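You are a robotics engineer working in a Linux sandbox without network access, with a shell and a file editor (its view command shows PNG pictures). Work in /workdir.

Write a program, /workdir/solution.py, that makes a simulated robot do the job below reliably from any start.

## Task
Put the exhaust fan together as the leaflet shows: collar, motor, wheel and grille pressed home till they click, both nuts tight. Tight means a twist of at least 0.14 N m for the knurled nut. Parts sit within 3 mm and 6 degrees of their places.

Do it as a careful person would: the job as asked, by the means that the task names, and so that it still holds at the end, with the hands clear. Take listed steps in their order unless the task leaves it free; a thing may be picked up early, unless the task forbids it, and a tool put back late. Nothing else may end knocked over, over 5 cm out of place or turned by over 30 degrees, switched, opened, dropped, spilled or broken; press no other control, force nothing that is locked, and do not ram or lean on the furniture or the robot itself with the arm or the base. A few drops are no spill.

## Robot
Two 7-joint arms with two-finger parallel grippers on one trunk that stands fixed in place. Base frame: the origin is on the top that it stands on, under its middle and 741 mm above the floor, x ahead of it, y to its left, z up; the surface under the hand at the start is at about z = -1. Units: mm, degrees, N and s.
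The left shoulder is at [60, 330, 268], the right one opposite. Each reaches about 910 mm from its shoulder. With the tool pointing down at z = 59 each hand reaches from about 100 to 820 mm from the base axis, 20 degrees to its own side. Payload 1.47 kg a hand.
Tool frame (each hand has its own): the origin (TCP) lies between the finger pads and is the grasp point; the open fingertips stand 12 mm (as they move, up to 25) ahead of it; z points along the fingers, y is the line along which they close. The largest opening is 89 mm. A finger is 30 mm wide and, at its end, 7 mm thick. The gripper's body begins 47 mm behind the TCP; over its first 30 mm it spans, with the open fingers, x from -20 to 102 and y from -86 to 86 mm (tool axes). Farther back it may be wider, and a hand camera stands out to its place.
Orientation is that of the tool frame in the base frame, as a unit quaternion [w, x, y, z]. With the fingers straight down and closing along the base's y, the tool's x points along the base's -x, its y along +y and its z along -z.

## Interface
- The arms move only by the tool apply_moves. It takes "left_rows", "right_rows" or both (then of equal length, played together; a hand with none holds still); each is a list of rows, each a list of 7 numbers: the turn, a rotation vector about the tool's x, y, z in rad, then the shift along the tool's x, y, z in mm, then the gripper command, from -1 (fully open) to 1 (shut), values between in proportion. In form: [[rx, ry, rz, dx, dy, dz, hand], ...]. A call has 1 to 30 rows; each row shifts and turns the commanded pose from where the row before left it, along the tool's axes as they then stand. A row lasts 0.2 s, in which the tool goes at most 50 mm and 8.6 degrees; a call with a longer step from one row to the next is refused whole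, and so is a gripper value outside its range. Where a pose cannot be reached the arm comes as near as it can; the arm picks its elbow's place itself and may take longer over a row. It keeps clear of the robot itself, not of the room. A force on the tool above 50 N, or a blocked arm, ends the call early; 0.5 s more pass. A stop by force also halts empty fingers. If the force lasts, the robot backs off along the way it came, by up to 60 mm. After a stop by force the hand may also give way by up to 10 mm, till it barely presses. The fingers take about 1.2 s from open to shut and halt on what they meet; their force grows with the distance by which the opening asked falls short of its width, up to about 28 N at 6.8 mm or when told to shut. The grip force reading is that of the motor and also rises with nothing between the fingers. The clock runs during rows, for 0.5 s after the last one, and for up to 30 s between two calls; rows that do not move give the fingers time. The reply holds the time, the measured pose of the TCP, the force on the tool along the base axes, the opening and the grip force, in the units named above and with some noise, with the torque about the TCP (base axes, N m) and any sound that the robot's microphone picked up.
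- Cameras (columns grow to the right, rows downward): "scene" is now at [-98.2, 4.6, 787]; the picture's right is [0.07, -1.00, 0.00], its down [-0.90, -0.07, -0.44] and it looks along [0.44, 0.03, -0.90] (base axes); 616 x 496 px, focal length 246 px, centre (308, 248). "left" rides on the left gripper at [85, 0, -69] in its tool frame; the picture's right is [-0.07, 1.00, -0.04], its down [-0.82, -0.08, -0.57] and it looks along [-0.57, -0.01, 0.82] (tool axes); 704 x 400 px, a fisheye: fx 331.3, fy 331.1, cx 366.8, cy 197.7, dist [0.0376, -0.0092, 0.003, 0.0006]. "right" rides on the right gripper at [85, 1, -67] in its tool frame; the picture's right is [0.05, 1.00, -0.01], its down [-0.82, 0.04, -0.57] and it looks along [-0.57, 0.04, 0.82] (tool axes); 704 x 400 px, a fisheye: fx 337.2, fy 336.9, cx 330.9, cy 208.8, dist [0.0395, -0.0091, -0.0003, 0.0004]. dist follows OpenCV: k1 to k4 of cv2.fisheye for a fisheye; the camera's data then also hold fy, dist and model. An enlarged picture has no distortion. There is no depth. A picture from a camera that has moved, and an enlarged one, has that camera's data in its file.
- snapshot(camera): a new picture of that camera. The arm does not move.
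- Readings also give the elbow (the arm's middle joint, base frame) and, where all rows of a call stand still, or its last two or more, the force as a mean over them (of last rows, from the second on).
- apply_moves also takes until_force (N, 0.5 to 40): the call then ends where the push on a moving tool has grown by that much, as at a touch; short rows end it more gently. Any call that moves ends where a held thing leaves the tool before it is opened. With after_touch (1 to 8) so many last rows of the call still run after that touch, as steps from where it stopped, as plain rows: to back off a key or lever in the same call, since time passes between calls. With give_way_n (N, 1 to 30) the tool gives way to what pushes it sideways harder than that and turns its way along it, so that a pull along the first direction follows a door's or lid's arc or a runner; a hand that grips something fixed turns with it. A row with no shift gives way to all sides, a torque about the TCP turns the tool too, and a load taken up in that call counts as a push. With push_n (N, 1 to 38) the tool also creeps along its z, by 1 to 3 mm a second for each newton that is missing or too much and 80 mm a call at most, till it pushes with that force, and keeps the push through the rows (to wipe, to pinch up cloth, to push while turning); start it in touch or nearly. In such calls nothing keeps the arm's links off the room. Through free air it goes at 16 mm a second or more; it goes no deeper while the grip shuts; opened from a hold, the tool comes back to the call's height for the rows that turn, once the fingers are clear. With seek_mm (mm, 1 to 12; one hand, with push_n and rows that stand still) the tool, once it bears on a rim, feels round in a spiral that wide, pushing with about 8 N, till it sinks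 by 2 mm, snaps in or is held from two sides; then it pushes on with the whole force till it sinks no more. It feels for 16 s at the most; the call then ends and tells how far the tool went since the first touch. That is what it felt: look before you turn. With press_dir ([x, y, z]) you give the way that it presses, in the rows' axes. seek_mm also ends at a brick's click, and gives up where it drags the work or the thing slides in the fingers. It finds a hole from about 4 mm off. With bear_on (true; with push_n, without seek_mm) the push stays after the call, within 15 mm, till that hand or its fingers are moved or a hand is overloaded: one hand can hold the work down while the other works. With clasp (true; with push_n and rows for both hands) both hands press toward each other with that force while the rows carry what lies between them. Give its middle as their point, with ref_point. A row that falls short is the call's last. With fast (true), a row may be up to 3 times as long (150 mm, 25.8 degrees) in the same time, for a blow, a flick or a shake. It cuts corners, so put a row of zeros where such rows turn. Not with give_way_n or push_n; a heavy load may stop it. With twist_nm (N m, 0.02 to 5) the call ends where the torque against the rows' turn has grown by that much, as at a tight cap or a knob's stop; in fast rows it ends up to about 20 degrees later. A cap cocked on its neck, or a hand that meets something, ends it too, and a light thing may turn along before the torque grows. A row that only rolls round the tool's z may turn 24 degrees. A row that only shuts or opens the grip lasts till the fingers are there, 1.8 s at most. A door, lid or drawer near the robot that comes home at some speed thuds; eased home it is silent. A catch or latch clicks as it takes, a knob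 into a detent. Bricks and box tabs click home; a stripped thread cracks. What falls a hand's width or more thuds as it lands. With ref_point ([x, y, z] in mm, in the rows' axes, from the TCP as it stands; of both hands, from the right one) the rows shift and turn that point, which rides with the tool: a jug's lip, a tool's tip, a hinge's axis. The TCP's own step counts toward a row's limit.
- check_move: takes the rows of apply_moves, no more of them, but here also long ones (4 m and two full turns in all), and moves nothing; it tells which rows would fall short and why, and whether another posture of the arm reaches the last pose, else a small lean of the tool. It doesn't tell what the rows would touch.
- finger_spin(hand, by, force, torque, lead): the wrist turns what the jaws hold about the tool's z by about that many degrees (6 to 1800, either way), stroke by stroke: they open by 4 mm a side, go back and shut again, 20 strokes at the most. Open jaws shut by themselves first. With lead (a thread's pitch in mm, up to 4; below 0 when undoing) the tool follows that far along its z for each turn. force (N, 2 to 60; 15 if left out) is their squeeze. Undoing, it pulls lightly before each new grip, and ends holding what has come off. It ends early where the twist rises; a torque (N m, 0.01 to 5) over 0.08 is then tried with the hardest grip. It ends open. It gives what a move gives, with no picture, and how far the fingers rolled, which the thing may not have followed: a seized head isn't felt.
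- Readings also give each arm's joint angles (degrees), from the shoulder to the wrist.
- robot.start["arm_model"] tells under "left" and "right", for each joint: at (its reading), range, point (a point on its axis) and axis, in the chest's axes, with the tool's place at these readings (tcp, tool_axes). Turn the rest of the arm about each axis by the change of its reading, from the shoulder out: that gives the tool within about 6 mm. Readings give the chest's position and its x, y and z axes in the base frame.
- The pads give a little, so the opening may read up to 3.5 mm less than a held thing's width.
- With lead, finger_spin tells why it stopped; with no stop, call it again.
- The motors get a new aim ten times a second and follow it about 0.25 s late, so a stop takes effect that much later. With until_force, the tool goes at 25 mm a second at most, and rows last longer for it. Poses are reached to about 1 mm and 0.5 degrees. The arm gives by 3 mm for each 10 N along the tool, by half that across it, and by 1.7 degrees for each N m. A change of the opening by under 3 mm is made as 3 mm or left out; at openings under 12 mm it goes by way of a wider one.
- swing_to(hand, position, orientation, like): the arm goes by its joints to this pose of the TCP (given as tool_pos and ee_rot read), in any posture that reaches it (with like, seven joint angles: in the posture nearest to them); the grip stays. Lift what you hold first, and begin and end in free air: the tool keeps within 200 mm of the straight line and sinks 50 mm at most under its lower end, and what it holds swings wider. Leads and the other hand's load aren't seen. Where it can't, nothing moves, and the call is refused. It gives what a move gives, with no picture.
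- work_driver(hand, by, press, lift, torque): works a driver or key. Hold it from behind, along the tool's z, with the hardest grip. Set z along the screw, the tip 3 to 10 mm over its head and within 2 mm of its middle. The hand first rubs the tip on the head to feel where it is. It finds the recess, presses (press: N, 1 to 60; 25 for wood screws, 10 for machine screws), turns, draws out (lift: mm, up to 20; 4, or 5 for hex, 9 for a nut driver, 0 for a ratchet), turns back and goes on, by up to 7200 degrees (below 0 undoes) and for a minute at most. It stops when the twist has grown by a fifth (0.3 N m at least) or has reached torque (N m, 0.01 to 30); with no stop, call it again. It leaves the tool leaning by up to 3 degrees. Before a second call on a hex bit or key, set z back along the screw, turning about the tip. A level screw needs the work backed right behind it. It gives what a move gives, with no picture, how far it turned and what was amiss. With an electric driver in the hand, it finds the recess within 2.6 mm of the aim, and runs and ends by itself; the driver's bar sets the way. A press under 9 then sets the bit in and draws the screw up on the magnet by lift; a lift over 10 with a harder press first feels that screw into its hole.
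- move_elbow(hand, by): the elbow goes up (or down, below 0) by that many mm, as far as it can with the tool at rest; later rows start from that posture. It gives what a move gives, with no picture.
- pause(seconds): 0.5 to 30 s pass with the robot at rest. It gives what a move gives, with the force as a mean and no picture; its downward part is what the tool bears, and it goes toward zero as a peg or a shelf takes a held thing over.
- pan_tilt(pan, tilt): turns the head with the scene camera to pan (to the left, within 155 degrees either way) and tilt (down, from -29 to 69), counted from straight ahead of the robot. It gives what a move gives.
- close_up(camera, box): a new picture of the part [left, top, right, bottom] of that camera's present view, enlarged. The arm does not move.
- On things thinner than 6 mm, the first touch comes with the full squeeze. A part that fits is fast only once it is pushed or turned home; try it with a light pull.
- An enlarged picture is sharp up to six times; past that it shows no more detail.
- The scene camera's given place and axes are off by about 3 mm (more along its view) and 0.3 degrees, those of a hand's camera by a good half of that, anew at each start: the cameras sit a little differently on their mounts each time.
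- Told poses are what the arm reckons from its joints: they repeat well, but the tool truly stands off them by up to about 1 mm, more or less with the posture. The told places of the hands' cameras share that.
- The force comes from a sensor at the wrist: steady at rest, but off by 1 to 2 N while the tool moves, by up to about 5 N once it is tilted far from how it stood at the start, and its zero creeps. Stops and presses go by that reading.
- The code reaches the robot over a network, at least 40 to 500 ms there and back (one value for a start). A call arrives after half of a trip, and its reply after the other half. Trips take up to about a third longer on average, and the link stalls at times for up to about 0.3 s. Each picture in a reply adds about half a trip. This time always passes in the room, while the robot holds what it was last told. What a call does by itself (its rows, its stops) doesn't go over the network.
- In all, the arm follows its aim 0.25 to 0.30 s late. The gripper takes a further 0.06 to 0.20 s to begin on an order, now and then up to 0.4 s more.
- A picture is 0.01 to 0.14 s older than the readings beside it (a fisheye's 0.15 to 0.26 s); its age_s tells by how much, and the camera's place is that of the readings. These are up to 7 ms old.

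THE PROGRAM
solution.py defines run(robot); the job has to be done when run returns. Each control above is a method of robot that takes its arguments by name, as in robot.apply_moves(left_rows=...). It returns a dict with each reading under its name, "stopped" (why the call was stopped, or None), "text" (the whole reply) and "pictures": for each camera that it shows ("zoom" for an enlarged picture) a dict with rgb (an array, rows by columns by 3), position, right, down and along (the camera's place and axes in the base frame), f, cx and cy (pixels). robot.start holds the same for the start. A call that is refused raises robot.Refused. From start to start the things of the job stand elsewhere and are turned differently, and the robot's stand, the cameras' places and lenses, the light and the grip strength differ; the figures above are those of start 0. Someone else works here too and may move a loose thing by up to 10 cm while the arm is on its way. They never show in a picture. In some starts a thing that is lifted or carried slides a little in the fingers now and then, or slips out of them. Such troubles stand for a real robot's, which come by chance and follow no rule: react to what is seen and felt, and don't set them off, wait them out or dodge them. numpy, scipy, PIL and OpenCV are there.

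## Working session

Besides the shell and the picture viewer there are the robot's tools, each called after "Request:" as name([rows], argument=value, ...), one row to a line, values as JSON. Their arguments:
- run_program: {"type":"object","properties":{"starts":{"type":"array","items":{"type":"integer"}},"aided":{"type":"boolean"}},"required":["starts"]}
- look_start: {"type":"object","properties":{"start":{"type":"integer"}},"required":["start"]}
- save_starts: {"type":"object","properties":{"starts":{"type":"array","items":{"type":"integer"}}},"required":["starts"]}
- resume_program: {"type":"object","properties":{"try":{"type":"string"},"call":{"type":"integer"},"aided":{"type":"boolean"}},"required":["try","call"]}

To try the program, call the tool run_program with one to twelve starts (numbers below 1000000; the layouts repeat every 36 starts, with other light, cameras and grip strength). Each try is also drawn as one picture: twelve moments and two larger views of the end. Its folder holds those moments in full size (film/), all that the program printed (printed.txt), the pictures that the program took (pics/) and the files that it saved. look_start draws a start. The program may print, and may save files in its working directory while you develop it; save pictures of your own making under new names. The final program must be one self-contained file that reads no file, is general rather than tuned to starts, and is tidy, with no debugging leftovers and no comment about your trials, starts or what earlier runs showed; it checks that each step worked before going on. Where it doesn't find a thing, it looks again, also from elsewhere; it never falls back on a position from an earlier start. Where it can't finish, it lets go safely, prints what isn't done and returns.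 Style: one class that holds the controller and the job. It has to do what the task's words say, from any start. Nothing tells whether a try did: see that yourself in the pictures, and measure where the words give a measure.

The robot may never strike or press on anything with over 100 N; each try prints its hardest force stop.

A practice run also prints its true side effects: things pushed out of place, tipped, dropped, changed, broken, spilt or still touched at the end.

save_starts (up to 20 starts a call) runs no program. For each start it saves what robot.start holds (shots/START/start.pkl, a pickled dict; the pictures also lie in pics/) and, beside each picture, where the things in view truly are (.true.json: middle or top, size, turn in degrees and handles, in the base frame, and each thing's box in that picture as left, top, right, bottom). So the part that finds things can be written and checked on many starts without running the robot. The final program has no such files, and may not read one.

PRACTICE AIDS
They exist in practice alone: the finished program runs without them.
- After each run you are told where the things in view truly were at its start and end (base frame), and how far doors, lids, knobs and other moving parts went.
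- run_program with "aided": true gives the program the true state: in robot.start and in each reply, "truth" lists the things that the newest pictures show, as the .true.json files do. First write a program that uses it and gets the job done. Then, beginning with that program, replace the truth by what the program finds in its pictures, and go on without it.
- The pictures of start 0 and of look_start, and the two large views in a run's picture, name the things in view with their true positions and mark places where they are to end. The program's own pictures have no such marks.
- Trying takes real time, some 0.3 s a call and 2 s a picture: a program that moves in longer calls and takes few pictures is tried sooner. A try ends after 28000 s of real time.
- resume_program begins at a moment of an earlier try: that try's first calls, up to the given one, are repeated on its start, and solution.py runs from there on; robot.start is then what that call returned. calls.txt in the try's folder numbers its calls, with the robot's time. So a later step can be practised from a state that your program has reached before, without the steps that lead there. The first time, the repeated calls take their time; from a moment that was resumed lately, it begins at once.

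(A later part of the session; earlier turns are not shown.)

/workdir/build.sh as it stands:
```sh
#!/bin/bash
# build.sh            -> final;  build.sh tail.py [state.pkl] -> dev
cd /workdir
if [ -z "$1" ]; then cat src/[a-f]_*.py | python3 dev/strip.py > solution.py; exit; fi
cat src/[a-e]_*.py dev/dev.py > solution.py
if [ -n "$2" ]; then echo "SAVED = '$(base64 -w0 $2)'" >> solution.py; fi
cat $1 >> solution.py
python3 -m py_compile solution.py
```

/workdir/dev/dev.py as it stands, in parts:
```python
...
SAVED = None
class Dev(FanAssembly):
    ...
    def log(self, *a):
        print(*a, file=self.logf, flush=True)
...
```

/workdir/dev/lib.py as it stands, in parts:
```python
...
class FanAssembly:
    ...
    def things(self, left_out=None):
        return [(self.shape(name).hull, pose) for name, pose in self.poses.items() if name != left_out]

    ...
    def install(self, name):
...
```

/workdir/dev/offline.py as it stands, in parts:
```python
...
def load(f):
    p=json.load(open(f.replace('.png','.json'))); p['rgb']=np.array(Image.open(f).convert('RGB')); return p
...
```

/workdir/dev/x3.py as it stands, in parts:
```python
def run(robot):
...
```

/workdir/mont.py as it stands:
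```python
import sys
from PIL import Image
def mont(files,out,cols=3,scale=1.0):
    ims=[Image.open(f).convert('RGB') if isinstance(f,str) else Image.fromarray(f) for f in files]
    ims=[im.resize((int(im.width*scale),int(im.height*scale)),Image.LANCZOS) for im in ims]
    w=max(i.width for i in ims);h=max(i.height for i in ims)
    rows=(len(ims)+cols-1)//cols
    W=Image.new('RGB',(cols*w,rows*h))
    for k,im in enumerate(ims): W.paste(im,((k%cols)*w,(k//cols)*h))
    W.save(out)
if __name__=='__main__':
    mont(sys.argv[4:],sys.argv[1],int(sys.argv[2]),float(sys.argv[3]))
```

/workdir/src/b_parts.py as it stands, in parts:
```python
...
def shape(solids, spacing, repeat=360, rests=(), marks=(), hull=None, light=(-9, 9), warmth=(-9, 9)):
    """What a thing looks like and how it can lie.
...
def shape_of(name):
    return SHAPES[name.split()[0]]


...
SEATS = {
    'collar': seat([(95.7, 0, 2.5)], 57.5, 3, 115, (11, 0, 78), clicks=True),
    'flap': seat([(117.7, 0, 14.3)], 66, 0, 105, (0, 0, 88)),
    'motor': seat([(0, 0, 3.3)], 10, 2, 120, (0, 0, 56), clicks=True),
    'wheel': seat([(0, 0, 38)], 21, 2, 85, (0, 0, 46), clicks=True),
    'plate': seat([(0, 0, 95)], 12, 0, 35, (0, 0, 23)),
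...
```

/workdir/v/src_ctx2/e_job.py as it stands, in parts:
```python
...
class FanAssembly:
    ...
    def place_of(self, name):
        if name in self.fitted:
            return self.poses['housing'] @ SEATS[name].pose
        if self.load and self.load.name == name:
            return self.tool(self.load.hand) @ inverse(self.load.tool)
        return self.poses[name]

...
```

```bash
cd /workdir && sed -n 381,740p src/e_job.py; cat src/f_run.py; cat dev/dev.py dev/x3.py dev/offline.py dev/t_plan.py
```

```text
    def measure_housing(self, hand):
        self.measure('housing', self.look(hand, 'housing'),
                     (2, 2, 1, LEVEL, LEVEL, 1) if 'housing' in self.measured else (5, 5, 3, LEVEL, LEVEL, 2))
        self.table = self.poses['housing'][2, 3]

    def measure_load(self):
        """Learns how the part sits in the fingers; it may have slid between them."""
        name, hand = self.load.name, self.load.hand
        view, pads = self.look(hand, name, margin=35), self.tool(hand) @ shift(z=fingertip(self.load.width) - 8)
        tries = []
        for slide in (1.5, 5, 11):
            tries.append(fit(shape_of(name), self.poses[name], [view], (slide, 0.2, slide, 0.2, 1.3 * slide, 0.2), frame=pads))
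            if tries[-1].score > 0.72:
                break
        found = max(tries, key=lambda entry: entry.score)
        self.note('load', name, found, view)
        if found.score < 0.4:
            raise RuntimeError(f'the {name} sits askew in the fingers')
        self.poses[name], self.load.tool = found.pose, inverse(found.pose) @ self.tool(hand)

    def get_ready(self):
        """Raises the arms out of the way, and learns from their fingers how the hands' cameras sit."""
        for hand in HANDS:
            views = []
            for step in (lambda: self.move(hand, raised(self.tool(hand), 100)), lambda: self.swing(hand, self.homes[hand])):
                step()
                pixels = self.pixels(hand, apply(self.tool(hand), FINGER_OUTLINE.points))
                view = self.zoom(hand, pixels.min(0) - 35, pixels.max(0) + 35)
                views.append(changed(view, pose=self.mounts[hand], robot=[]))
            found = fit(FINGER_OUTLINE, np.eye(4), views, (2.5, 2.5, 2.8, 0.15, 0.15, 0.15), frame=self.mounts[hand])
            self.note('trim', found.score, to_step(found.pose))
            if found.score > 0.5:
                self.trims[hand] = inverse(found.pose @ self.mounts[hand]) @ self.mounts[hand]

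    # ------------------------------------------------------------ choosing how to take a part

    def comes_free(self, name, pose, lifted):
        """Whether the part can go straight from one pose to the other."""
        skin, neighbours = shape_of(name).skin, self.obstacles(name) + self.stands()
        gaps = clearance(neighbours, np.linspace(apply(pose, skin), apply(lifted, skin), 6), enough=5.0)
        return gaps.min() > gaps[0] - 1.5

    def ways_to_take(self, name, poses):
        """The hands and holds that can take the part at any of the poses, the easiest first."""
        ways, choices = [], [hold for pose in poses for hold in holds(name, pose)]
        for hand, opening in itertools.product(HANDS, {hold.opening for hold in choices}):
            group = [hold for hold in choices if hold.opening == opening]
            for back in (raised, drawn_back):
                costs = self.rate(hand, [hold.pose @ hold.tool for hold in group], opening, back, name)
                ways += [changed(hold, hand=hand, back=back, cost=hold.cost + cost) for hold, cost in zip(group, costs)
                         if np.isfinite(cost) and (back is raised or self.comes_free(
                             name, hold.pose, back(hold.pose @ hold.tool) @ inverse(hold.tool)))]
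                group = [hold for hold, cost in zip(group, costs) if cost > 4]
        return sorted(ways, key=lambda way: way.cost)

    def best_place(self, way, poses, lift):
        """Of poses for the held part, the one that the hand reaches most easily from above."""
        costs = self.rate(way.hand, poses @ way.tool, min(way.width + 7, FULL_OPENING),
                          lambda tools: raised(tools, lift), way.name)
        return SimpleNamespace(cost=costs.min(), pose=poses[np.argmin(costs)])

    def open_places(self, name):
        """The poses in the housing's frame at which the part counts as fitted."""
        return np.concatenate([shift(*place) @ likenesses(shape_of(name), 30)
                               for place in SEATS[name].places if place not in self.fitted.values()])

    def best_seat(self, way):
        """The part's easiest place for that hold, and how far above it the hand has to let go."""
        place, housing = SEATS[way.name], self.poses['housing']
        for height in np.arange(place.loose, max(place.entry - 25, place.loose + 1), 15):
            best = self.best_place(way, raised(housing @ self.open_places(way.name), height), place.clear - height)
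            if np.isfinite(best.cost):
                break
        return SimpleNamespace(cost=1.5 * best.cost + height / 15, height=height,
                               pose=inverse(housing) @ raised(best.pose, -height))

    def direct_ways(self, ways, known):
        """The ways with the cost of fitting the part added; known keeps those costs by hand and kind of hold."""
        for way in ways:
            if (way.hand, way.kind) not in known:
                known[way.hand, way.kind] = self.best_seat(way).cost
        return [changed(way, cost=way.cost + known[way.hand, way.kind]) for way in ways]

    def free_spots(self, name, hand):
        """Free places on the mat that this hand and the one nearest to the housing reach well, the best first."""
        radius = shape_of(name).radius
        ticks = np.arange(-900.0, 900.0, 20.0)
        spots = np.stack(np.meshgrid(ticks, ticks, [self.table]), -1).reshape(-1, 3)
        spots = spots[self.inside_mat(spots) > 0.7 * radius + 20]
        room = clearance(self.obstacles(name) + self.stands(), spots[:, None], enough=300.0) - radius
        goal = self.poses.get('housing', self.poses[name])[:3, 3]
        shoulders = self.arms[hand].shoulder, min((arm.shoulder for arm in self.arms.values()), key=lambda s: norm(s - goal))
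        costs = ((norm(spots - self.poses[name][:3, 3]) + norm(spots - goal)) / 700
                 + 6 * np.maximum(0, 1 - room / 80) ** 2 + 2 * np.maximum(0, 1 - self.inside_mat(spots) / 250) ** 2
                 + sum(weight * ((norm(spots[:, :2] - shoulder[:2]) - 430) / 200) ** 4
                       for weight, shoulder in zip((1, 0.5), shoulders)))
        costs[room < 8] = np.inf
        while np.isfinite(costs).any():
            spot = spots[np.argmin(costs)]
            costs[norm(spots - spot) < 100] = np.inf
            yield spot

    def relay_way(self, name, ways, known):
        """A way to take the part, with a target: a pose on the mat from which it is easier to go on."""
        part, options = shape_of(name), []
        upright = part.rests[0] if name != 'flap' else None
        for rank, hand, rest in itertools.product(range(5), HANDS, part.rests[name == 'flap':]):
            if rank > 1 and cheapest(options) or options and cheapest(options).cost < 3 + 3 * rank:
                break
            suited = {way.kind: way for way in ways[::-1] if way.hand == hand and can_rest(way, rest)}
            spot = next(itertools.islice(self.free_spots(name, hand), rank, None), None) if suited else None
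            if spot is None:
                continue
            twins = likenesses(part, 30) if rest is upright else np.eye(4)[None]
            for yaw in range(0, 360 // len(twins), 30):
                target = shift(*spot) @ turn('z', yaw) @ rest
                option = cheapest(changed(way, target=target, cost=way.cost + self.best_place(way, target @ twins, 70).cost)
                                  for way in sorted(suited.values(), key=lambda way: way.cost)[:5])
                if option:
                    onward = self.ways_to_take(name, [target])
                    righting = [changed(way, cost=way.cost + 10) for way in onward
                                if upright is not None and rest is not upright and can_rest(way, upright)]
                    if then := cheapest(self.direct_ways(onward, known) + righting):
                        options.append(changed(option, cost=option.cost + then.cost))
        return cheapest(options)

    def plan(self, name):
        """How to take the part; with a target where it first has to be put down there."""
        ways, known = self.ways_to_take(name, [self.poses[name]]), {}
        direct = cheapest(changed(way, target=None) for way in self.direct_ways(ways, known))
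        if direct and direct.cost < ways[0].cost + 6:
            return direct
        relay = self.relay_way(name, ways, known)
        if direct and not (relay and relay.cost + 3 < direct.cost):
            return direct
        if not relay:
            raise RuntimeError(f'no hand can take the {name} so that it can be fitted')
        return relay

    # ------------------------------------------------------------ handling parts

    def pick(self, way):
        name, hand = way.name, way.hand
        self.travel(hand, way.back(way.pose @ way.tool), then=way.pose @ way.tool)
        self.grip(hand, way.opening)
        self.measure(name, self.look(hand, name, margin=35), (5, 5, 3, 1, 1, 4))
        tool = self.poses[name] @ way.tool
        short = self.move(hand, way.back(tool, 55), tool, until_force=6)
        if short > 3:
            self.misses.append((hand, tool))
            raise RuntimeError(f'the fingers did not get to the {name}')
        if abs(self.grip(hand, 0) - way.width + 1) > 3.5:
            self.misses.append((hand, tool))
            self.grip(hand, way.opening)
            self.lose(name, 'was not between the fingers')
        self.load = changed(way, tries=0)
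        self.move(hand, way.back(tool), stride=10)

    def let_go(self, opening):
        hand, self.load = self.load.hand, None
        self.grip(hand, opening)
        self.move(hand, raised(self.tool(hand), 80), stride=12)

    def put_down(self, poses):
        """Sets the held part on the mat, at whichever of the poses is easiest."""
        hand, best = self.load.hand, self.best_place(self.load, poses, 70)
        if not np.isfinite(best.cost):
            return False
        self.travel(hand, raised(best.pose @ self.load.tool, 50), then=best.pose @ self.load.tool)
        with contextlib.suppress(RuntimeError):
            self.measure_load()
        if self.load:
            down = best.pose @ self.load.tool
            self.move(hand, raised(down, 35), raised(down, -6), stride=4, until_force=3)
            self.let_go(self.load.opening)
        return True

    def set_aside(self):
        """Frees the hand by putting its part down anywhere, in any way that it can lie."""
        name, hand = self.load.name, self.load.hand
        rests = [rest for rest in shape_of(name).rests if can_rest(self.load, rest)] or shape_of(name).rests
        for spot in itertools.islice(self.free_spots(name, hand), 8):
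            if self.put_down(np.array([shift(*spot) @ turn('z', yaw) @ rest for rest in rests for yaw in range(0, 360, 30)])):
                return
        raise RuntimeError(f'there is no room to put the {name} down')

    def fetch(self, name):
        """Gets the part into a hand that can fit it."""
        for _ in range(4):
            way = self.plan(name)
            self.note('PLAN', name, way.hand, way.width, way.kind, round(way.cost, 1), way.target is not None)
            self.pick(way)
            if way.target is None:
                return
            if not self.put_down(way.target @ likenesses(shape_of(name), 30)):
                self.set_aside()
            if name not in self.poses:
                break
        raise RuntimeError(f'the {name} is not in hand')

    def insert(self, name):
        """Lowers the held part into its guide and lets go of it."""
        hand, place = self.load.hand, SEATS[name]
        self.load.tries += 1
        chosen = self.best_seat(self.load)
        if not np.isfinite(chosen.cost):
            raise RuntimeError(f'the {name} cannot be fitted as it is held')

        def over(height, out=0.0):
            return self.poses['housing'] @ shift(out, 0, height) @ chosen.pose @ self.load.tool

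        def left():
            self.note('left', to_step(inverse(self.poses['housing'] @ chosen.pose) @ self.poses[name]))
            return self.tool(hand)[2, 3] - over(0)[2, 3]

        out = 4 * (name == 'collar')
        self.travel(hand, over(place.clear, out), then=over(chosen.height))
        self.measure_load()
        if name in COVERS:
            found = fit(self.shape('housing'), self.poses['housing'], [self.look('scene', 'housing', margin=5)],
                        (4, 4, 3, LEVEL, LEVEL, 1), self.things('housing'))
            self.note('search', 'housing', found)
            if found.seen > 0.2 and found.score < 0.3:
                self.lose('housing', 'is no longer where it was')
        else:
            self.measure_housing(hand)
        if self.move(hand, over(place.clear, out), over(place.entry + 14, out), until_force=6) > 4:
            self.misses.append((hand, over(0)))
            raise RuntimeError(f'the {name} did not get down to its place')
        self.measure_load()
        self.move(hand, over(place.entry + 5), over(chosen.height - 3), stride=3.5, until_force=4)
        if left() > chosen.height + 2:
            self.push_down(hand, 8, **{'seek_mm': 3} if left() > place.entry - 3 else {})
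        if left() > max(place.entry - 3, 0.5 * (place.entry + place.loose)):
            raise RuntimeError(f'the {name} did not go into its guide')
        self.let_go(self.load.width + 7)
        self.inspect(name, hand)

    def inspect(self, name, hand):
        if name not in COVERS:
            self.measure_housing(hand)
        self.measure(name, self.look(hand, name), (1.5, 1.5, 2 + self.seating(name).height, 1.5, 1.5, 1))

    def seating(self, name):
        """How the part stands to the nearest of its places: how high above it, and whether it is in its guide."""
        within = inverse(self.poses['housing']) @ self.poses[name]
        nearest = min(self.open_places(name), key=lambda place: sum(apart(place, within)))
        off = inverse(nearest) @ within
        turned = apart(nearest, within)[1] if shape_of(name).repeat else lean(off[:3, 2])
        return SimpleNamespace(place=tuple(nearest[:3, 3]), height=max(off[2, 3], 0),
                               guided=norm(off[:2, 3]) < 4 and turned < 7 and -4 < off[2, 3] < SEATS[name].entry - 1.5)

    def best_hand(self, tools, opening, left_out):
        """The hand that reaches one of the tool poses most easily from above, with the cost of each pose."""
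        rated = [SimpleNamespace(hand=hand, costs=self.rate(hand, tools, opening, raised, left_out)) for hand in HANDS]
        return [changed(entry, tool=tools[np.argmin(entry.costs)],
                        cost=entry.costs.min() + apart(self.tool(entry.hand), tools[0])[0] / 300) for entry in rated]

    def press(self, name):
        """Presses the part home with the shut fingertips."""
        place, seating = SEATS[name], self.seating(name)
        top = self.poses['housing'] @ shift(*np.add(seating.place, place.top))
        tools = [top @ turn('z', yaw) @ turn('y', 180 + tilt) @ shift(-13 * np.sign(tilt), 0, -fingertip(0))
                 for yaw in range(0, 360, 30) for tilt in (0, -20, 20, -40, 40)]
        best = cheapest(self.best_hand(tools, 0, name))
        if not best:
            raise RuntimeError(f'no hand reaches to press the {name}')
        hand = best.hand
        self.travel(hand, raised(best.tool, 70 + seating.height), then=best.tool)
        self.grip(hand, 0)
        self.move(hand, raised(best.tool, seating.height + 12), stride=12)
        if self.move(hand, raised(best.tool, -4), stride=3, until_force=6) < seating.height + 9:
            for force in (12, 18, 24, 30, 34, 38) if place.clicks else (7,):
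                if 'snap' not in self.heard:
                    self.push_down(hand, force)
        self.move(hand, raised(best.tool, 80), stride=12)
        self.poses[name] = raised(self.poses[name], -seating.height / 2)
        self.inspect(name, hand)

    def tighten(self, name):
        """Screws down the nut that sits on its stud."""
        hold = cheapest(hold for hold in holds(name, np.eye(4)) if lean(-hold.tool[:3, 2]) < 1)
        stud = self.poses['housing'] @ shift(*self.seating(name).place) @ shift(z=self.seating(name).height + 1)
        best = cheapest(self.best_hand(stud @ likenesses(shape_of(name), 30) @ hold.tool, hold.opening, name))
        if not best:
            raise RuntimeError(f'no hand reaches to turn the {name}')
        hand = best.hand
        self.travel(hand, raised(best.tool), then=best.tool)
        self.grip(hand, hold.opening)
        self.measure(name, self.look(hand, name), (1.5, 1.5, 1.5, 1.5, 1.5, 1))
        tool = shift(*(apply(self.poses[name], (0, 0, 3)) - stud[:3, 3])[:2]) @ best.tool
        if self.move(hand, raised(tool, 40), tool, until_force=6) > 3:
            self.misses.append((hand, tool))
            raise RuntimeError(f'the fingers did not get to the {name}')
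        for _ in range(5):
            stopped = self.call('finger_spin', hand=hand, by=1800, lead=NUT_PITCH, torque=NUT_TORQUE)['stopped']
            if stopped:
                break
        self.move(hand, raised(self.tool(hand), 80), stride=12)
        self.inspect(name, hand)
        if 'torque asked for' not in (stopped or ''):
            raise RuntimeError(f'the {name} did not come tight')

    def fasten(self, name):
        """Brings the part from its guide to its place, and checks that it is there."""
        if not self.seating(name).guided:
            raise RuntimeError(f'the {name} is not in its guide')
        if name.startswith('nut'):
            self.tighten(name)
        elif self.seating(name).height > 2.2 or SEATS[name].clicks and 'snap' not in self.heard:
            self.press(name)
        seating = self.seating(name)
        self.note('REL', name, to_step(inverse(self.poses['housing']) @ self.poses[name]))
        if not seating.guided or seating.height > 2.8:
            raise RuntimeError(f'the {name} is not down in its place')
        if SEATS[name].clicks and 'snap' not in self.heard:
            raise RuntimeError(f'the {name} has not clicked')
        self.fitted[name] = seating.place
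        del self.poses[name]

    def back_off(self):
        for hand in HANDS:
            if self.tool(hand)[2, 3] < 220:
                self.move(hand, raised(self.tool(hand), 70), until_force=15)

    # ------------------------------------------------------------ the job

    def install(self, name):
        self.heard, self.misses = '', []
        for attempt in range(10):
            try:
                if attempt:
                    self.back_off()
                if self.load and (self.load.tries != 1 or name in COVERS and 'housing' not in self.measured):
                    self.set_aside()
                self.dump(f'{name}_{attempt}')
                self.survey()
                if self.load or not self.seating(name).guided:
                    if not self.load:
                        self.fetch(name)
                    self.insert(name)
                return self.fasten(name)
            except RuntimeError as trouble:
                print(f'Trying again, as {trouble}.')
                self.note('TROUBLE', trouble)
        raise RuntimeError(f'the {name} could not be fitted')

    def run(self):
        try:
            self.get_ready()
            for name in SEATS:
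                self.install(name)
            self.park(*HANDS)
            print('The fan is assembled.')
        except RuntimeError as trouble:
            print(f'Stopped, as {trouble}. Not done: {", ".join(name for name in SEATS if name not in self.fitted)}.')


def run(robot):
    FanAssembly(robot).run()


# ================================================================ DEV HARNESS
import pickle, base64, time, traceback
from PIL import Image
np.set_printoptions(precision=2, suppress=True, linewidth=220)
SAVED = None
class Dev(FanAssembly):
    n = 0; k = 0
    def __init__(self, robot):
        self.logf = open('log.txt', 'w')
        if SAVED:
            self.__dict__.update(pickle.loads(base64.b64decode(SAVED))); self.robot = robot
            for l in self.lenses.values(): l['rgb'] = np.zeros(l['rgb'], np.uint8)
            self.call('pause', seconds=0.5)
        else:
            super().__init__(robot)
    def log(self, *a):
        print(*a, file=self.logf, flush=True)
    def dump(self, tag):
        d = {k: v for k, v in self.__dict__.items() if k not in ('robot', 'logf')}
        d['lenses'] = {k: {**l, 'rgb': l['rgb'].shape} for k, l in self.lenses.items()}
        d['state'] = {k: v for k, v in self.state.items() if k != 'pictures'}; d['heard'] = ''
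        if d['load']: d['load'] = SimpleNamespace(**{**vars(d['load']), 'back': None})
        pickle.dump(d, open(f'state_{self.n:03d}_{tag.replace(" ", "")}.pkl', 'wb')); self.log('== state', self.n, tag)
    def call(self, control, **a):
        try:
            r = super().call(control, **a)
        except RuntimeError as e:
            self.log('   RAISED in', control, e, self.state['clock'], self.tool(getattr(self,'h','left'))[:3,3], self.state['stopped']); self.n += 'refused' not in str(e); raise
        self.n += 1
        if 'left_tool_pos' in r and control != 'pan_tilt':
            h = a.get('hand') or ('left' if 'left_rows' in a else 'right' if 'right_rows' in a else getattr(self, 'h', 'left')); self.h = h
            extra = [l for l in r['text'].split('\n') if not l.startswith(('left_', 'right_', 'chest', 'head', 'clock')) and 'joints allow' not in l]
            opts = {k: v for k, v in a.items() if k not in ('hand', 'position', 'orientation', 'like', 'left_rows', 'right_rows')}
            q = f"q{np.round(r[h + '_joint angles']).astype(int).tolist()} dq{np.abs(np.subtract(r[h + '_joint angles'], a['like'])).max():.0f}" if control == 'swing_to' else f"F{r.get(h + '_mean force', r[h + '_contact_force'])} T{r[h + '_ft_torque']}"
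            if control != 'pause' or extra:
                self.log(f"{self.n} {r['clock']} {control[:5]} {h[0]} {r[h + '_tool_pos']} {q} w{r[h + '_gripper_width']}/{r[h + '_finger_force']}".replace(', ', ','), opts or '', ' '.join(extra).split('; the commanded')[0].replace('the force on the tool changed by as much as was asked','TOUCH'))
        return r
    def note(self, kind, *a):
        if kind in ('search', 'measure', 'load'):
            name, f = a[:2]
            if f is None: return self.log('  ', kind, name, None)
            d = to_step(inverse(self.place_of(name)) @ f.pose) if name in self.poses else ''
            tag = ''
            if len(a) > 2:
                v = a[2]; self.k += 1; tag = f'o{self.k:03d}_{name.replace(" ", "")}.jpg'; im = v.rgb.copy()
                part = a[3] if len(a) > 3 else shape_of(name)
                pts = seen_edges(part, f.pose, v, self.things(name) if kind == 'measure' else [])[0]
                for u, w in np.round(project(v, apply(f.pose, pts))).astype(int): im[w, u] = (0, 255, 0)
                Image.fromarray(im).save(tag, quality=92, subsampling=0)
            self.log('  ', kind, name, f'{f.score:.2f}/{f.seen:.2f}', f.pose[:3, 3], 'd', d, tag)
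        else:
            self.log('  ', kind, *a)
def run(robot):
    j=Dev(robot)
    try:
        if not SAVED: j.survey()
        for name in SEATS:
            if name not in j.fitted:
                j.dump('before'+name); j.install(name)
    except Exception: j.log(traceback.format_exc()); print('EXC')
import sys,json,glob,pickle,time
sys.path.insert(0,'/workdir')
exec(compile(''.join(open(f).read() for f in sorted(glob.glob('/workdir/src/[a-e]_*.py'))),'/workdir/dev/lib.py','exec'))
open('/workdir/dev/lib.py','w').write(''.join(open(f).read() for f in sorted(glob.glob('/workdir/src/[a-e]_*.py'))))
from PIL import Image
from mont import mont
np.set_printoptions(precision=2,suppress=True,linewidth=200)
def load(f):
    p=json.load(open(f.replace('.png','.json'))); p['rgb']=np.array(Image.open(f).convert('RGB')); return p
TN={'fan housing':'housing','duct collar':'collar','damper flap':'flap','slotted block':'block','fan motor':'motor','blower wheel':'wheel','inlet plate':'plate','knurled nut':'nut','fan grille':'grille','leaflet':'leaflet'}
def truth_poses(tr):
    P={};k=0
    table=min(t['foot_top_z'][0] for t in tr if t['name'] in TN)
    for t in tr:
        n=TN.get(t['name'])
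        if not n: continue
        if n=='nut': k+=1; n=f'nut {k}'
        b=shift(*t['centre'][:2],table)@turn('z',t['yaw']); s=shape_of(n)
        P[n]=b@{'housing':shift(-4),'collar':turn('z',180)@SHAPES['collar'].rests[1],'leaflet':shift(0,-22)@SHAPES['leaflet'].rests[1],'flap':shift(z=8)}.get(n,np.eye(4))
    if 'flap' in P: P['block']=P['flap']@shift(z=-8)
    return P,table
def fake(n):
    st=pickle.load(open(f'/workdir/shots/{n}/start.pkl','rb'))
    job=FanAssembly(SimpleNamespace(start=st))
    tr=list(json.load(open(f'/workdir/shots/{n}/pics/000_scene.true.json')).values())[1]
    job.mat=mat_points(make_view(st['pictures']['scene'],np.eye(4),[]))
    job.state=dict(st)
    for h in HANDS:
        job.state[h+'_joint angles']=job.homes[h]; T=forward(job.arms[h],job.homes[h][None])[0][0]
        job.state[h+'_tool_pos']=T[:3,3]; job.state[h+'_ee_rot']=Rotation.from_matrix(T[:3,:3]).as_quat(scalar_first=True)
    return job,*truth_poses(tr)
def draw(view,items,k=1,others=()):
    im=cv2.resize(view.rgb,None,fx=k,fy=k,interpolation=cv2.INTER_CUBIC)
    for part,pose in items:
        pts,_,_=seen_edges(part,pose,view,others)
        for u,v in (project(view,apply(pose,pts))+.5)*k-.5: 
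            im[int(round(v)),int(round(u))]=(0,255,0)
    return im
def restore(f):
    job=FanAssembly.__new__(FanAssembly); job.__dict__.update(pickle.load(open(f,'rb'))); return job
def setq(job,h,q,w=None):
    q=np.array(q,float); job.state[h+'_joint angles']=q; T=forward(job.arms[h],q[None])[0][0]
    job.state[h+'_tool_pos']=T[:3,3]; job.state[h+'_ee_rot']=Rotation.from_matrix(T[:3,:3]).as_quat(scalar_first=True)
    if w: job.state[h+'_gripper_width']=w
from dev.offline import *
for n in sys.argv[1:]:
    j,P,j.table=fake(int(n)); j.poses=P; out=[]; t0=time.time()
    if 'housing' not in P: print(n,'no housing'); continue
    for name in SEATS:
        s=''
        if name in P:
          try:
            for _ in range(4):
                w=j.plan(name); s+=f"{w.hand[0]}{w.width:.0f}/{lean(-(w.pose@w.tool)[:3,2]):.0f}({w.cost:.0f})"
                if w.target is None: break
                P[name]=w.target; s+='>'
            P[name]=P['housing']@j.best_seat(w).pose
          except RuntimeError as e: s+='FAIL'+str(len(j.ways_to_take(name,[P[name]])))
        if name not in P or 'FAIL' in s: P[name]=P['housing']@j.open_places(name)[0]
        def stop(*a,**k): raise KeyError
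        j.travel=stop
        try:
            if name[:3]=='nut': j.tighten(name)
            elif SEATS[name].clicks: j.press(name)
        except KeyError: pass
        except RuntimeError: s+='!NOFASTEN'
        j.fitted[name]=j.seating(name).place; del P[name]; out.append(name[:2]+':'+s)
    print(n,*out,f'{time.time()-t0:.0f}s',flush=True)
```

```bash
cd /workdir && python3 - <<'E'
s=open('dev/dev.py').read()
s=s.replace("self.place_of(name)","self.poses[name]").replace("a[3] if len(a) > 3 else shape_of(name)","self.shape(name)")
s=s.replace("""            self.log('  ', kind, *a)""","""            self.log('  ', kind, *a)
            if kind == 'TROUBLE': self.log('   cpu', round(time.process_time()))""")
open('dev/dev.py','w').write(s)
open('dev/x3.py','w').write('''def run(robot):
    j=Dev(robot)
    try:
        if SAVED:
            for name in SEATS:
                if name not in j.fitted: j.install(name)
        else: j.run()
    except Exception: j.log(traceback.format_exc()); print('EXC')
    j.log('END cpu', round(time.process_time()))
''')
open('lg','w').write('''#!/bin/bash
# lg run [from-line] : filtered log
cat runs/$1/log.txt | grep -v " swing .*[0-9]  $" | grep -v "apply .*[0-9]  $" | sed "s/, 'press_dir[^]]*]//; s/{'until_force': \\([0-9]*\\)}/uf\\1/; s/  */ /g" | cut -c1-${2:-170}
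''')
E
chmod +x lg; ./build.sh dev/x3.py
```

```text
(no output)
```

Request:
run_program(starts=[3,5])

```text
start 3: the program ran to its end; ended at 304 s after 221 calls; force stops 0; side effects: none; picture: runs/022_start3/film.png
truly, at the start (base frame, mm): fan housing middle [174.0, 97.0, 46.0], turned 80.0 degrees; damper flap middle [255.0, -284.0, 44.0], turned -72.0 degrees; inlet plate middle [527.0, -207.0, 4.0], turned 128.0 degrees; duct collar middle [55.0, 473.0, 26.0], turned 68.0 degrees; fan motor middle [311.0, 338.0, 20.0], turned -50.0 degrees; blower wheel middle [171.0, -142.0, 15.0], turned 170.0 degrees; knurled nut middle [348.0, 57.0, 1.0], turned 5.0 degrees; knurled nut middle [399.0, 190.0, 1.0], turned 48.0 degrees; fan grille middle [288.0, 566.0, 20.0], turned 75.0 degrees; leaflet middle [609.0, 242.0, 125.0], turned -87.0 degrees
truly, at the end (base frame, mm): fan housing middle [174.0, 96.0, 46.0], turned 80.0 degrees; damper flap middle [255.0, -284.0, 44.0], turned -72.0 degrees; inlet plate middle [527.0, -207.0, 4.0], turned 128.0 degrees; duct collar middle [196.0, 220.0, 46.0], turned 79.0 degrees; fan motor middle [311.0, 338.0, 20.0], turned -50.0 degrees; blower wheel middle [171.0, -142.0, 15.0], turned 170.0 degrees; knurled nut middle [348.0, 57.0, 1.0], turned 5.0 degrees; knurled nut middle [399.0, 190.0, 1.0], turned 48.0 degrees; fan grille middle [288.0, 566.0, 20.0], turned 75.0 degrees; leaflet middle [609.0, 242.0, 125.0], turned -87.0 degrees
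Trying again, as the collar has not clicked.
Trying again, as the collar has not clicked.
Trying again, as the collar has not clicked.
Trying again, as the collar has not clicked.
Trying again, as the collar has not clicked.
Trying again, as the collar has not clicked.
Trying again, as the collar has not clicked.
Trying again, as the collar has not clicked.
Trying again, as the collar has not clicked.
Trying again, as the collar has not clicked.
Stopped, as the collar could not be fitted. Not done: collar, flap, motor, wheel, plate, nut 1, nut 2, grille.

start 5: the program ran to its end; ended at 571 s after 343 calls; force stops 0; side effects: none; picture: runs/022_start5/film.png
truly, at the start (base frame, mm): fan housing middle [364.0, 34.0, 52.0], turned 178.0 degrees; damper flap middle [235.0, -312.0, 51.0], turned -88.0 degrees; inlet plate middle [427.0, -253.0, 10.0], turned -90.0 degrees; duct collar middle [320.0, 482.0, 33.0], turned 72.0 degrees; fan motor middle [241.0, 225.0, 27.0], turned -109.0 degrees; blower wheel middle [204.0, -105.0, 22.0], turned 126.0 degrees; knurled nut middle [145.0, -246.0, 7.0], turned 14.0 degrees; knurled nut middle [159.0, 17.0, 7.0], turned 24.0 degrees; fan grille middle [458.0, 253.0, 27.0], turned -108.0 degrees; leaflet middle [652.0, -15.0, 132.0], turned -93.0 degrees; slotted block middle [235.0, -313.0, 17.0], turned -88.0 degrees
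truly, at the end (base frame, mm): fan housing middle [365.0, 24.0, 52.0], turned 173.0 degrees; damper flap middle [253.0, 40.0, 58.0], turned -7.0 degrees; inlet plate middle [427.0, -253.0, 10.0], turned -90.0 degrees; duct collar middle [240.0, 41.0, 52.0], turned 173.0 degrees; fan motor middle [369.0, 24.0, 31.0], turned 150.0 degrees; blower wheel middle [204.0, -105.0, 22.0], turned 126.0 degrees; knurled nut middle [145.0, -246.0, 7.0], turned 14.0 degrees; knurled nut middle [159.0, 17.0, 7.0], turned 24.0 degrees; fan grille middle [458.0, 253.0, 27.0], turned -108.0 degrees; leaflet middle [652.0, -15.0, 132.0], turned -93.0 degrees; slotted block middle [235.0, -312.0, 17.0], turned -87.0 degrees
Trying again, as the housing is no longer where it was.
Trying again, as the motor is not down in its place.
Trying again, as the motor is not down in its place.
Trying again, as the motor is not down in its place.
Trying again, as the motor is not down in its place.
Trying again, as the motor is not down in its place.
Trying again, as the motor is not down in its place.
Trying again, as the motor is not down in its place.
Trying again, as the motor is not down in its place.
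Trying again, as the motor is not down in its place.
Trying again, as the motor is not down in its place.
Stopped, as the motor could not be fitted. Not done: motor, wheel, plate, nut 1, nut 2, grille.
```

```bash
cd /workdir && ./lg 022_start3 | head -75
```

```text
 trim 0.8290237338335773 [-0.11 -1.36 0.3 -0.02 0.01 0.07]
 trim 0.8629191146669566 [ 0.56 0.01 1.49 -0.08 0.02 0.03]
== state 8 collar_0
 search housing 0.84/1.00 [176.65 93.96 -9.55] d 
 search grille 0.97/0.50 [290.74 566.67 -7.45] d 
 search plate 0.82/1.00 [ 531.22 -206.48 -8.99] d 
 search leaflet 0.83/0.85 [514.57 237.14 -1.13] d 
 search wheel 0.87/1.00 [ 173.97 -140.93 -9.46] d 
 search collar 0.14/1.00 [303.95 362.72 -1.92] d 
 search collar 0.19/1.00 [259.4 304.12 -3.63] d 
 search collar 0.22/0.68 [ 56.35 675. -3.87] d 
 search collar 0.19/1.00 [ 194.25 -275.76 -1.35] d 
 search collar 0.17/1.00 [ 197.37 -211.69 -3.56] d 
 search collar 0.57/1.00 [ 36.97 425.91 -7.16] d 
 search collar 0.40/1.00 [ 14.41 476.49 -8.35] d 
 search collar 0.53/1.00 [ 65.21 498.2 -8.01] d 
 search collar 0.19/0.97 [115.94 514.07 -1.32] d 
 search collar 0.12/1.00 [293.7 357.91 -4.1 ] d 
 search collar 0.27/0.91 [ -26.48 -360.74 -2.06] d 
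 search collar 0.14/0.92 [293.61 -34.57 -0.34] d 
 search collar 0.53/0.29 [-49.29 190.95 -5.6 ] d 
 search collar 0.21/0.24 [-63.24 214.9 -2.79] d 
 search collar 0.27/0.23 [-75.27 232.12 -4.47] d 
 search block 0.65/1.00 [ 257.39 -283.01 -6.62] d 
 search block 0.37/1.00 [ 241.53 -261.56 -4.17] d 
 search block 0.65/1.00 [ 256.45 -282.21 -4.44] d 
 search block 0.29/1.00 [-33.92 732.98 -3.77] d 
 search block 0.35/1.00 [-19.35 735.85 -1.64] d 
 search block 0.21/1.00 [192.44 742.56 -6.19] d 
 search block 0.26/0.99 [206.99 745.05 -4.64] d 
 search block 0.22/1.00 [219.55 746.8 -5.45] d 
 search block 0.70/1.00 [ 258.65 -285. -6.05] d 
 search flap 0.68/0.83 [ 257.29 -283. 0.47] d 
 search motor 0.80/1.00 [312.68 337.76 -5.14] d 
 search nut 1 0.92/1.00 [400.84 190.09 -5.66] d 
 search nut 2 0.91/1.00 [349.46 57.87 -5.62] d 
 PLAN collar left 77.8 (32, np.int64(0)) 4.8 True
 measure collar 0.78/1.00 [ 36.62 426.08 -7.89] d [-0.73 -0.39 0.03 -0.2 0. -0.01] o001_collar.jpg
24 60.6 apply l [57.7,478.9,25.2] F[0.6,-0.1,1.3] T[0.1,0.04,-0.1] w88.8/0.0 uf6 
 load collar 0.77/0.94 [589.89 617.43 45.03] d [-1.05 0.05 0.49 0.13 0.44 -0.1 ] o002_collar.jpg
33 77.2 apply l [561.1,600.3,47.8] F[-0.3,1.3,-1.8] T[0.07,-0.19,-0.1] w78.1/27.5 uf3 stopped in row 16 (left hand): TOUCH
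 PLAN collar left 7.6 (5, np.int64(0)) 1.4 False
 measure collar 0.76/1.00 [590.33 615.38 -8.33] d [ 0.93 1.49 0.53 -0.13 -0.29 0.04] o003_collar.jpg
41 92.1 apply l [551.8,597.9,101.1] F[-0.1,0.5,0.2] T[-0.07,0.01,-0.02] w22.1/0.0 uf6 
 load collar 0.71/0.93 [192.76 193.22 107.78] d [ 0.82 0.3 -0.33 0.26 -0.23 -0.13] o004_collar.jpg
 measure housing 0.77/0.35 [173.03 92.58 -7.4 ] d [-1.97 3.34 2.16 0.02 0.05 0.14] o005_housing.jpg
50 105.4 apply l [200.6,231.7,175.7] F[0.4,0.3,-0.6] T[-0.03,0.01,0.0] w8.8/27.5 uf6 
 load collar 0.72/0.94 [189.53 191.29 66.71] d [-0.05 0.01 0.2 0.01 0.13 -0.15] o006_collar.jpg
53 111.8 apply l [199.5,226.6,106.1] F[1.0,0.8,1.2] T[0.05,0.02,0.01] w8.8/27.9 uf4 stopped in row 22 (left hand): TOUCH
 left [-1.33 -0.59 1.99 -0.31 0.4 -0.18]
 left [-1.33 -0.59 1.99 -0.31 0.4 -0.18]
 measure housing 0.80/0.41 [173.2 92.18 -7.45] d [-0.36 -0.23 -0.06 0.02 0.02 -0.06] o007_housing.jpg
 measure collar 0.69/0.86 [188.74 186.63 -3.66] d [ 0.98 0.65 -0.75 0.22 -0.78 0.17] o008_collar.jpg
63 123.2 apply l [210.5,204.4,102.7] F[0.7,0.4,2.0] T[0.01,0.02,-0.04] w0.0/21.6 uf6 stopped in row 3 (left hand): TOUCH
 measure housing 0.71/0.62 [173.18 92.17 -7.27] d [-0.01 0.02 0.18 0.07 0.01 -0.08] o009_housing.jpg
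 measure collar 0.78/0.87 [189.43 186.04 -3.13] d [-0.46 -0.78 1.19 0.06 0.51 0.16] o010_collar.jpg
 REL collar [95.26 -0.27 4.17 -0.12 0.11 0.29]
 TROUBLE the collar has not clicked
 cpu 43
69 131.3 apply l [210.2,204.7,241.2] F[0.3,0.0,0.5] T[0.0,-0.01,-0.04] w0.0/21.3 uf15 
== state 69 collar_1
80 142.4 apply l [210.9,204.5,102.8] F[0.2,0.3,2.1] T[0.06,0.0,-0.05] w0.0/21.9 uf6 stopped in row 3 (left hand): TOUCH
 measure housing 0.73/0.61 [173.27 92.01 -7.42] d [-0.15 -0.12 -0.16 0.06 -0.01 0.01] o011_housing.jpg
 measure collar 0.74/0.87 [189.75 185.98 -3.2 ] d [-0.01 -0.32 0.76 -0.05 0.02 -0.72] o012_collar.jpg
 REL collar [95.4 -0.5 4.25 -0.23 0.13 -0.44]
 TROUBLE the collar has not clicked
 cpu 45
86 150.6 apply l [209.6,204.5,241.5] F[0.3,0.0,0.9] T[0.01,-0.04,-0.05] w0.0/21.2 uf15 
== state 86 collar_2
97 162.0 apply l [211.1,204.6,102.7] F[0.0,0.4,1.6] T[0.01,-0.03,-0.04] w0.0/21.5 uf6 stopped in row 3 (left hand): TOUCH
 measure housing 0.73/0.61 [173.42 91.83 -7.41] d [-0.15 -0.18 0.02 0.03 -0. -0.09] o013_housing.jpg
 measure collar 0.79/0.89 [189.98 186.1 -3.17] d [ 0.16 -0.21 0.9 0.07 -0.16 -0.37] o014_collar.jpg
 REL collar [95.71 -0.37 4.26 -0.19 -0.03 -0.72]
 TROUBLE the collar has not clicked
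 cpu 48
```

```bash
cd /workdir && ./lg 022_start5 | awk '/motor_2/{exit} {print}' | grep -v search
```

```text
 trim 0.8056074276803135 [ 1.8 -0.24 -0.35 0.08 0.03 -0.05]
 trim 0.8867973999043349 [ 0.74 0.16 -0.09 -0.05 -0.01 0.03]
== state 8 collar_0
 PLAN collar left 77.8 (32, np.int64(0)) 5.8 True
 measure collar 0.79/1.00 [304.72 434.87 -1.06] d [-0.25 -7.01 -1.06 -0.43 0.16 -0.05] o001_collar.jpg
24 68.1 apply l [322.6,488.5,31.5] F[0.0,-0.2,0.2] T[0.05,0.0,0.01] w88.8/0.1 uf6 
 load collar 0.82/0.96 [302.79 529.68 44.86] d [-0.53 -0.23 0.08 0.04 0.83 0.17] o002_collar.jpg
32 83.7 apply l [320.1,502.0,56.6] F[0.3,0.0,0.5] T[0.11,-0.04,-0.07] w78.0/27.4 uf3 stopped in row 14 (left hand): TOUCH
 PLAN collar left 7.6 (19, np.int64(0)) 0.4 False
 measure collar 0.79/1.00 [303.77 530.13 -1.06] d [-0.06 -0.08 -0.11 0.43 0.04 0.05] o003_collar.jpg
42 101.8 apply l [323.9,493.1,105.5] F[0.0,-0.2,0.2] T[0.04,0.0,0.0] w22.0/0.1 uf6 
 load collar 0.75/0.77 [274.19 34.92 120.61] d [ 0.34 -0.1 -0.91 -0.29 0.15 0.11] o004_collar.jpg
 measure housing 0.69/0.58 [368.42 33.15 -1.42] d [ 5.7 -2.48 -5.69 0.03 -0.05 -0.08] o005_housing.jpg
51 116.0 apply l [226.7,39.3,180.0] F[0.0,-0.1,-0.5] T[0.01,0.01,0.0] w8.8/27.9 uf6 
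 load collar 0.77/0.76 [267.92 36.8 72.37] d [-0.23 0.11 0.17 0.05 0.11 0.08] o006_collar.jpg
54 119.5 apply l [231.6,39.6,164.2] F[0.0,-0.1,-0.6] T[0.01,0.0,-0.01] w8.8/27.6 uf4 stopped in row 7 (left hand): TOUCH
 left [-0.08 -0.05 55.48 0.08 -0.12 -0.07]
 left [-0.08 -0.05 55.48 0.08 -0.12 -0.07]
55 140.2 apply l [230.0,37.8,106.1] F[-0.39,0.31,5.92] T[0.11,-0.26,0.03] w9.2/27.6 {'push_n': 8, 'seek_mm': 3} the left tool went since the first touch: [-1.7, -1.2, -0.
 left [-0.15 5.01 -1.89 0.08 0.86 -4.45]
 measure housing 0.23/0.60 [364.28 28.49 -2.13] d [ 3.95 4.83 -0.71 0.01 0.01 0.73] o007_housing.jpg
 TROUBLE the housing is no longer where it was
 cpu 47
60 149.3 apply l [228.1,38.3,252.7] F[-0.2,0.1,0.2] T[-0.02,-0.03,-0.01] w14.0/0.1 uf15 
== state 60 collar_1
 PLAN collar right 7.6 (6, np.int64(0)) 1.0 False
 measure collar 0.65/0.99 [273.04 33.9 3.91] d [-0.14 -1.88 4.81 -0.34 -0.53 -0.16] o008_collar.jpg
74 171.8 apply r [230.2,39.0,111.1] F[0.4,-0.2,0.0] T[0.03,0.06,0.0] w22.0/0.0 uf6 
 load collar 0.80/0.85 [272.57 28.54 120.98] d [ 0.09 1.04 -0.54 0.3 0.16 -0.04] o009_collar.jpg
 measure housing 0.77/0.64 [367.37 22.19 -0.81] d [ 5.5 -3.72 -5.25 -0.03 -0.03 -0.14] o010_housing.jpg
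83 185.6 apply r [227.1,39.0,180.6] F[0.4,0.0,-0.5] T[-0.01,0.08,0.01] w8.8/27.3 uf6 
 load collar 0.80/0.85 [268.13 33.37 73.36] d [ 0.04 -0.07 0.04 -0. 0.03 0.01] o011_collar.jpg
86 192.3 apply r [231.1,39.4,110.8] F[0.0,-0.1,0.6] T[-0.02,-0.01,0.0] w8.8/28.3 uf4 stopped in row 22 (right hand): TOUCH
 left [ 0.13 -0.67 1.82 -0.11 -0.07 -0.28]
 left [ 0.13 -0.67 1.82 -0.11 -0.07 -0.28]
 measure housing 0.77/0.68 [367.12 22.95 -0.85] d [ 0.34 -0.72 -0.04 -0.04 -0.04 -0.18] o012_housing.jpg
 measure collar 0.73/0.87 [272.65 34.94 3.92] d [-0.27 -0.77 0.52 -0.24 0.28 -0.06] o013_collar.jpg
95 205.2 apply r [239.5,43.5,129.6] F[-5.2,-9.0,35.3] T[-0.21,0.38,-0.08] w0.0/22.0 heard: snap
96 206.3 apply r [238.8,42.9,130.2] F[-1.1,-3.8,5.7] T[-0.04,0.11,0.03] w0.0/21.4 uf6 stopped in row 3 (right hand): TOUCH
 measure housing 0.71/0.59 [366.95 23.88 -1.19] d [ 0.28 -0.9 -0.34 0.02 -0.08 -0.28] o014_housing.jpg
 measure collar 0.80/0.99 [271.71 36.11 1.95] d [ 1.08 -1.03 -0.81 0.43 -0.4 -0.32] o015_collar.jpg
 REL collar [96.03 -0.08 3.06 0.09 -0.08 -0.19]
== state 101 flap_0
 PLAN flap right 7.6 (6, np.int64(0)) 4.0 False
 measure flap 0.77/0.79 [ 236.31 -312.56 6.96] d [ 9.75 10.01 7.49 -0.01 -0.04 -0.33] o016_flap.jpg
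114 231.5 apply r [234.5,-310.9,105.2] F[0.2,-0.5,0.4] T[0.07,0.01,-0.01] w22.0/0.1 uf6 
 load flap 0.79/0.82 [250.54 38.3 116.09] d [ 0.15 -0.02 -2.38 1.15 -0.07 0.03] o017_flap.jpg
 measure housing 0.71/0.88 [367.2 24.74 -0.3 ] d [-0.14 -0.88 0.89 -0.09 0.03 -0.06] o018_housing.jpg
122 243.1 apply r [250.3,35.7,195.2] F[0.2,-0.5,0.3] T[0.08,0.02,-0.01] w8.0/27.5 uf6 
 load flap 0.78/0.79 [250.68 39.12 94.24] d [-0.18 0.19 -0.1 0.1 0.01 -0.02] o019_flap.jpg
125 248.7 apply r [250.0,35.7,141.6] F[0.3,-0.4,0.2] T[0.06,0.02,0.0] w8.0/27.7 uf4 
 left [ 0.31 -0.08 26.41 -0.14 -0.24 0.13]
 left [ 0.31 -0.08 26.41 -0.14 -0.24 0.13]
 measure housing 0.75/0.86 [367.12 24.84 -0.58] d [ 0.1 -0.09 -0.28 0.03 0. -0. ] o020_housing.jpg
 measure flap 0.74/0.79 [250.36 39.38 25.02] d [ -0.3 0.43 -15.44 -0.02 -0.37 0.92] o021_flap.jpg
135 262.8 apply r [250.9,40.2,126.7] F[0.0,-0.4,0.9] T[0.01,0.04,0.0] w0.0/22.0 uf6 stopped in row 10 (right hand): TOUCH
136 264.7 apply r [251.0,40.3,126.6] F[-1.4,-3.1,6.86] T[-0.1,0.06,0.0] w0.0/22.0 {'push_n': 7} 
 measure housing 0.76/0.87 [367.01 24.64 -0.78] d [ 0.08 0.22 -0.2 -0.01 -0.01 -0. ] o022_housing.jpg
 measure flap 0.79/0.64 [250.54 41.6 15. ] d [ 0.01 -2.19 -4.41 -0.73 0.26 -0.24] o023_flap.jpg
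 REL flap [117.69 -1.98 15.7 -0.92 -0.34 0.81]
== state 141 motor_0
 PLAN motor right 8 (9, np.int64(0)) 0.7 False
 measure motor 0.88/1.00 [241.64 225.78 2.21] d [-5.6 4.05 0. -0.15 0.09 -0.11] o024_motor.jpg
155 292.6 apply r [241.4,221.9,66.1] F[0.1,-0.3,0.2] T[0.03,0.01,0.01] w22.0/0.0 uf6 
 load motor 0.83/0.78 [367.03 24.92 121.53] d [ 0.09 -0.29 -1.07 -0.39 -0. -0. ] o025_motor.jpg
 measure housing 0.74/0.60 [367.65 23.8 -0.93] d [-0.75 0.75 -0.14 0. 0.02 -0.07] o026_housing.jpg
165 310.2 apply r [362.7,23.1,91.6] F[-0.1,-0.1,-3.4] T[0.02,0.02,0.0] w8.0/28.0 uf6 
 load motor 0.87/0.78 [366.84 22.43 26.71] d [-0.08 0.27 0.29 0.28 0.02 -0. ] o027_motor.jpg
168 313.8 apply r [364.1,24.2,76.3] F[-0.3,-0.6,-3.4] T[0.03,0.03,0.01] w8.0/28.5 uf4 stopped in row 7 (right hand): TOUCH
 left [-0.29 1.08 8.96 0.2 0.16 0.05]
 left [-0.29 1.08 8.96 0.2 0.16 0.05]
169 331.3 apply r [364.8,23.5,71.0] F[0.65,-1.37,4.35] T[0.05,-0.09,0.0] w8.0/28.1 {'push_n': 8, 'seek_mm': 3} the right tool went since the first touch: [0.2, -1.0, -0.6
 left [0.12 2.37 3.7 0.65 0.25 1.33]
 measure housing 0.70/0.62 [369.55 23.72 -0.85] d [-1.9 -0.16 0.08 0. 0.04 0. ] o028_housing.jpg
 measure motor 0.93/0.93 [370.42 23.19 7.55] d [ 0.12 0.46 1.48 -0.28 -0.45 -0.01] o029_motor.jpg
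179 346.5 apply r [370.2,23.4,84.7] F[0.0,-0.2,0.6] T[0.02,0.0,-0.01] w0.0/20.9 uf6 stopped in row 8 (right hand): TOUCH
180 348.4 apply r [370.7,24.5,84.5] F[-1.69,-1.96,11.01] T[-0.02,0.1,0.0] w0.0/22.2 {'push_n': 12} 
181 350.3 apply r [371.2,25.5,84.7] F[-3.23,-3.76,17.29] T[-0.14,0.09,0.0] w0.0/22.0 {'push_n': 18} 
182 352.2 apply r [371.3,25.5,84.6] F[-5.42,-5.65,23.5] T[-0.15,0.16,0.01] w0.0/22.1 {'push_n': 24} 
183 354.1 apply r [371.4,25.7,84.6] F[-7.36,-8.42,29.94] T[-0.22,0.21,0.02] w0.0/22.1 {'push_n': 30} 
184 356.1 apply r [371.4,25.5,84.5] F[-8.72,-9.35,33.58] T[-0.25,0.27,0.02] w0.0/22.0 {'push_n': 34} 
185 358.1 apply r [371.4,25.6,84.5] F[-10.13,-11.19,37.38] T[-0.24,0.25,0.02] w0.0/22.0 {'push_n': 38} 
186 360.4 apply r [368.5,21.8,143.5] F[-0.1,-0.3,0.1] T[0.03,-0.01,-0.01] w0.0/20.2 heard: snap
 measure housing 0.72/0.66 [369.73 24.08 -0.64] d [-0.13 -0.38 0.21 0.01 0.03 0.03] o030_housing.jpg
 measure motor 0.91/0.92 [370.91 24.59 5.71] d [-1.44 0.34 0.71 -0.13 0.27 0. ] o031_motor.jpg
 REL motor [-1.11 -0.67 6.35 0.07 0.2 91.29]
 TROUBLE the motor is not down in its place
 cpu 66
191 367.3 apply r [368.2,21.1,213.1] F[-0.2,-0.4,0.0] T[0.05,-0.03,-0.01] w0.0/20.3 uf15 
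== state 191 motor_1
202 381.6 apply l [369.9,23.7,83.3] F[-0.7,0.5,1.4] T[-0.03,-0.04,0.01] w0.0/21.4 uf6 stopped in row 7 (left hand): TOUCH
 measure housing 0.71/0.79 [369.03 23.47 -0.84] d [ 0.61 0.69 -0.2 0.07 -0.05 0.15] o032_housing.jpg
 measure motor 0.91/0.92 [370.17 22.33 6.08] d [ 2.31 -0.49 1.9 -0.01 -0.44 0. ] o033_motor.jpg
 REL motor [-1.27 0.98 6.92 0.39 -0.05 91.14]
 TROUBLE the motor is not down in its place
 cpu 68
208 390.9 apply l [369.7,23.8,233.8] F[-0.1,0.3,0.0] T[-0.04,-0.02,0.0] w0.0/21.8 uf15 
```

```bash
cd /workdir && grep -h "since the first touch" runs/022_start5/log.txt | cut -c150-600; python3 mont.py v/a.png 2 1.0 runs/022_start5/o024_motor.jpg runs/022_start5/o031_motor.jpg; python3 - <<'E'
import json
for n in (0,3,5,9):
    tr=list(json.load(open(f'/workdir/shots/{n}/pics/000_scene.true.json')).values())[1]
    print([ (t['name'][-6:],t['size']) for t in tr if 'motor' in t['name'] or 'wheel' in t['name'] or 'nut' in t['name']])
E
```

```text
4284331, 0.9999680072303657], 'seek_mm': 3} the left tool went since the first touch: [-1.7, -1.2, -0.4]
93, 0.9645479437807393], 'seek_mm': 3} the right tool went since the first touch: [0.2, -1.0, -0.6]
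[(' motor', [53.0, 53.0, 56.0]), (' wheel', [108.0, 108.0, 46.0]), ('ed nut', [22.0, 22.0, 17.0]), ('ed nut', [22.0, 22.0, 17.0])]
[(' motor', [53.0, 53.0, 56.0]), (' wheel', [108.0, 108.0, 46.0]), ('ed nut', [22.0, 22.0, 17.0]), ('ed nut', [22.0, 22.0, 17.0])]
[(' motor', [53.0, 53.0, 56.0]), (' wheel', [108.0, 108.0, 46.0]), ('ed nut', [22.0, 22.0, 17.0]), ('ed nut', [22.0, 22.0, 17.0])]
[(' motor', [53.0, 53.0, 56.0]), (' wheel', [108.0, 108.0, 46.0]), ('ed nut', [22.0, 22.0, 17.0]), ('ed nut', [22.0, 22.0, 17.0])]
```

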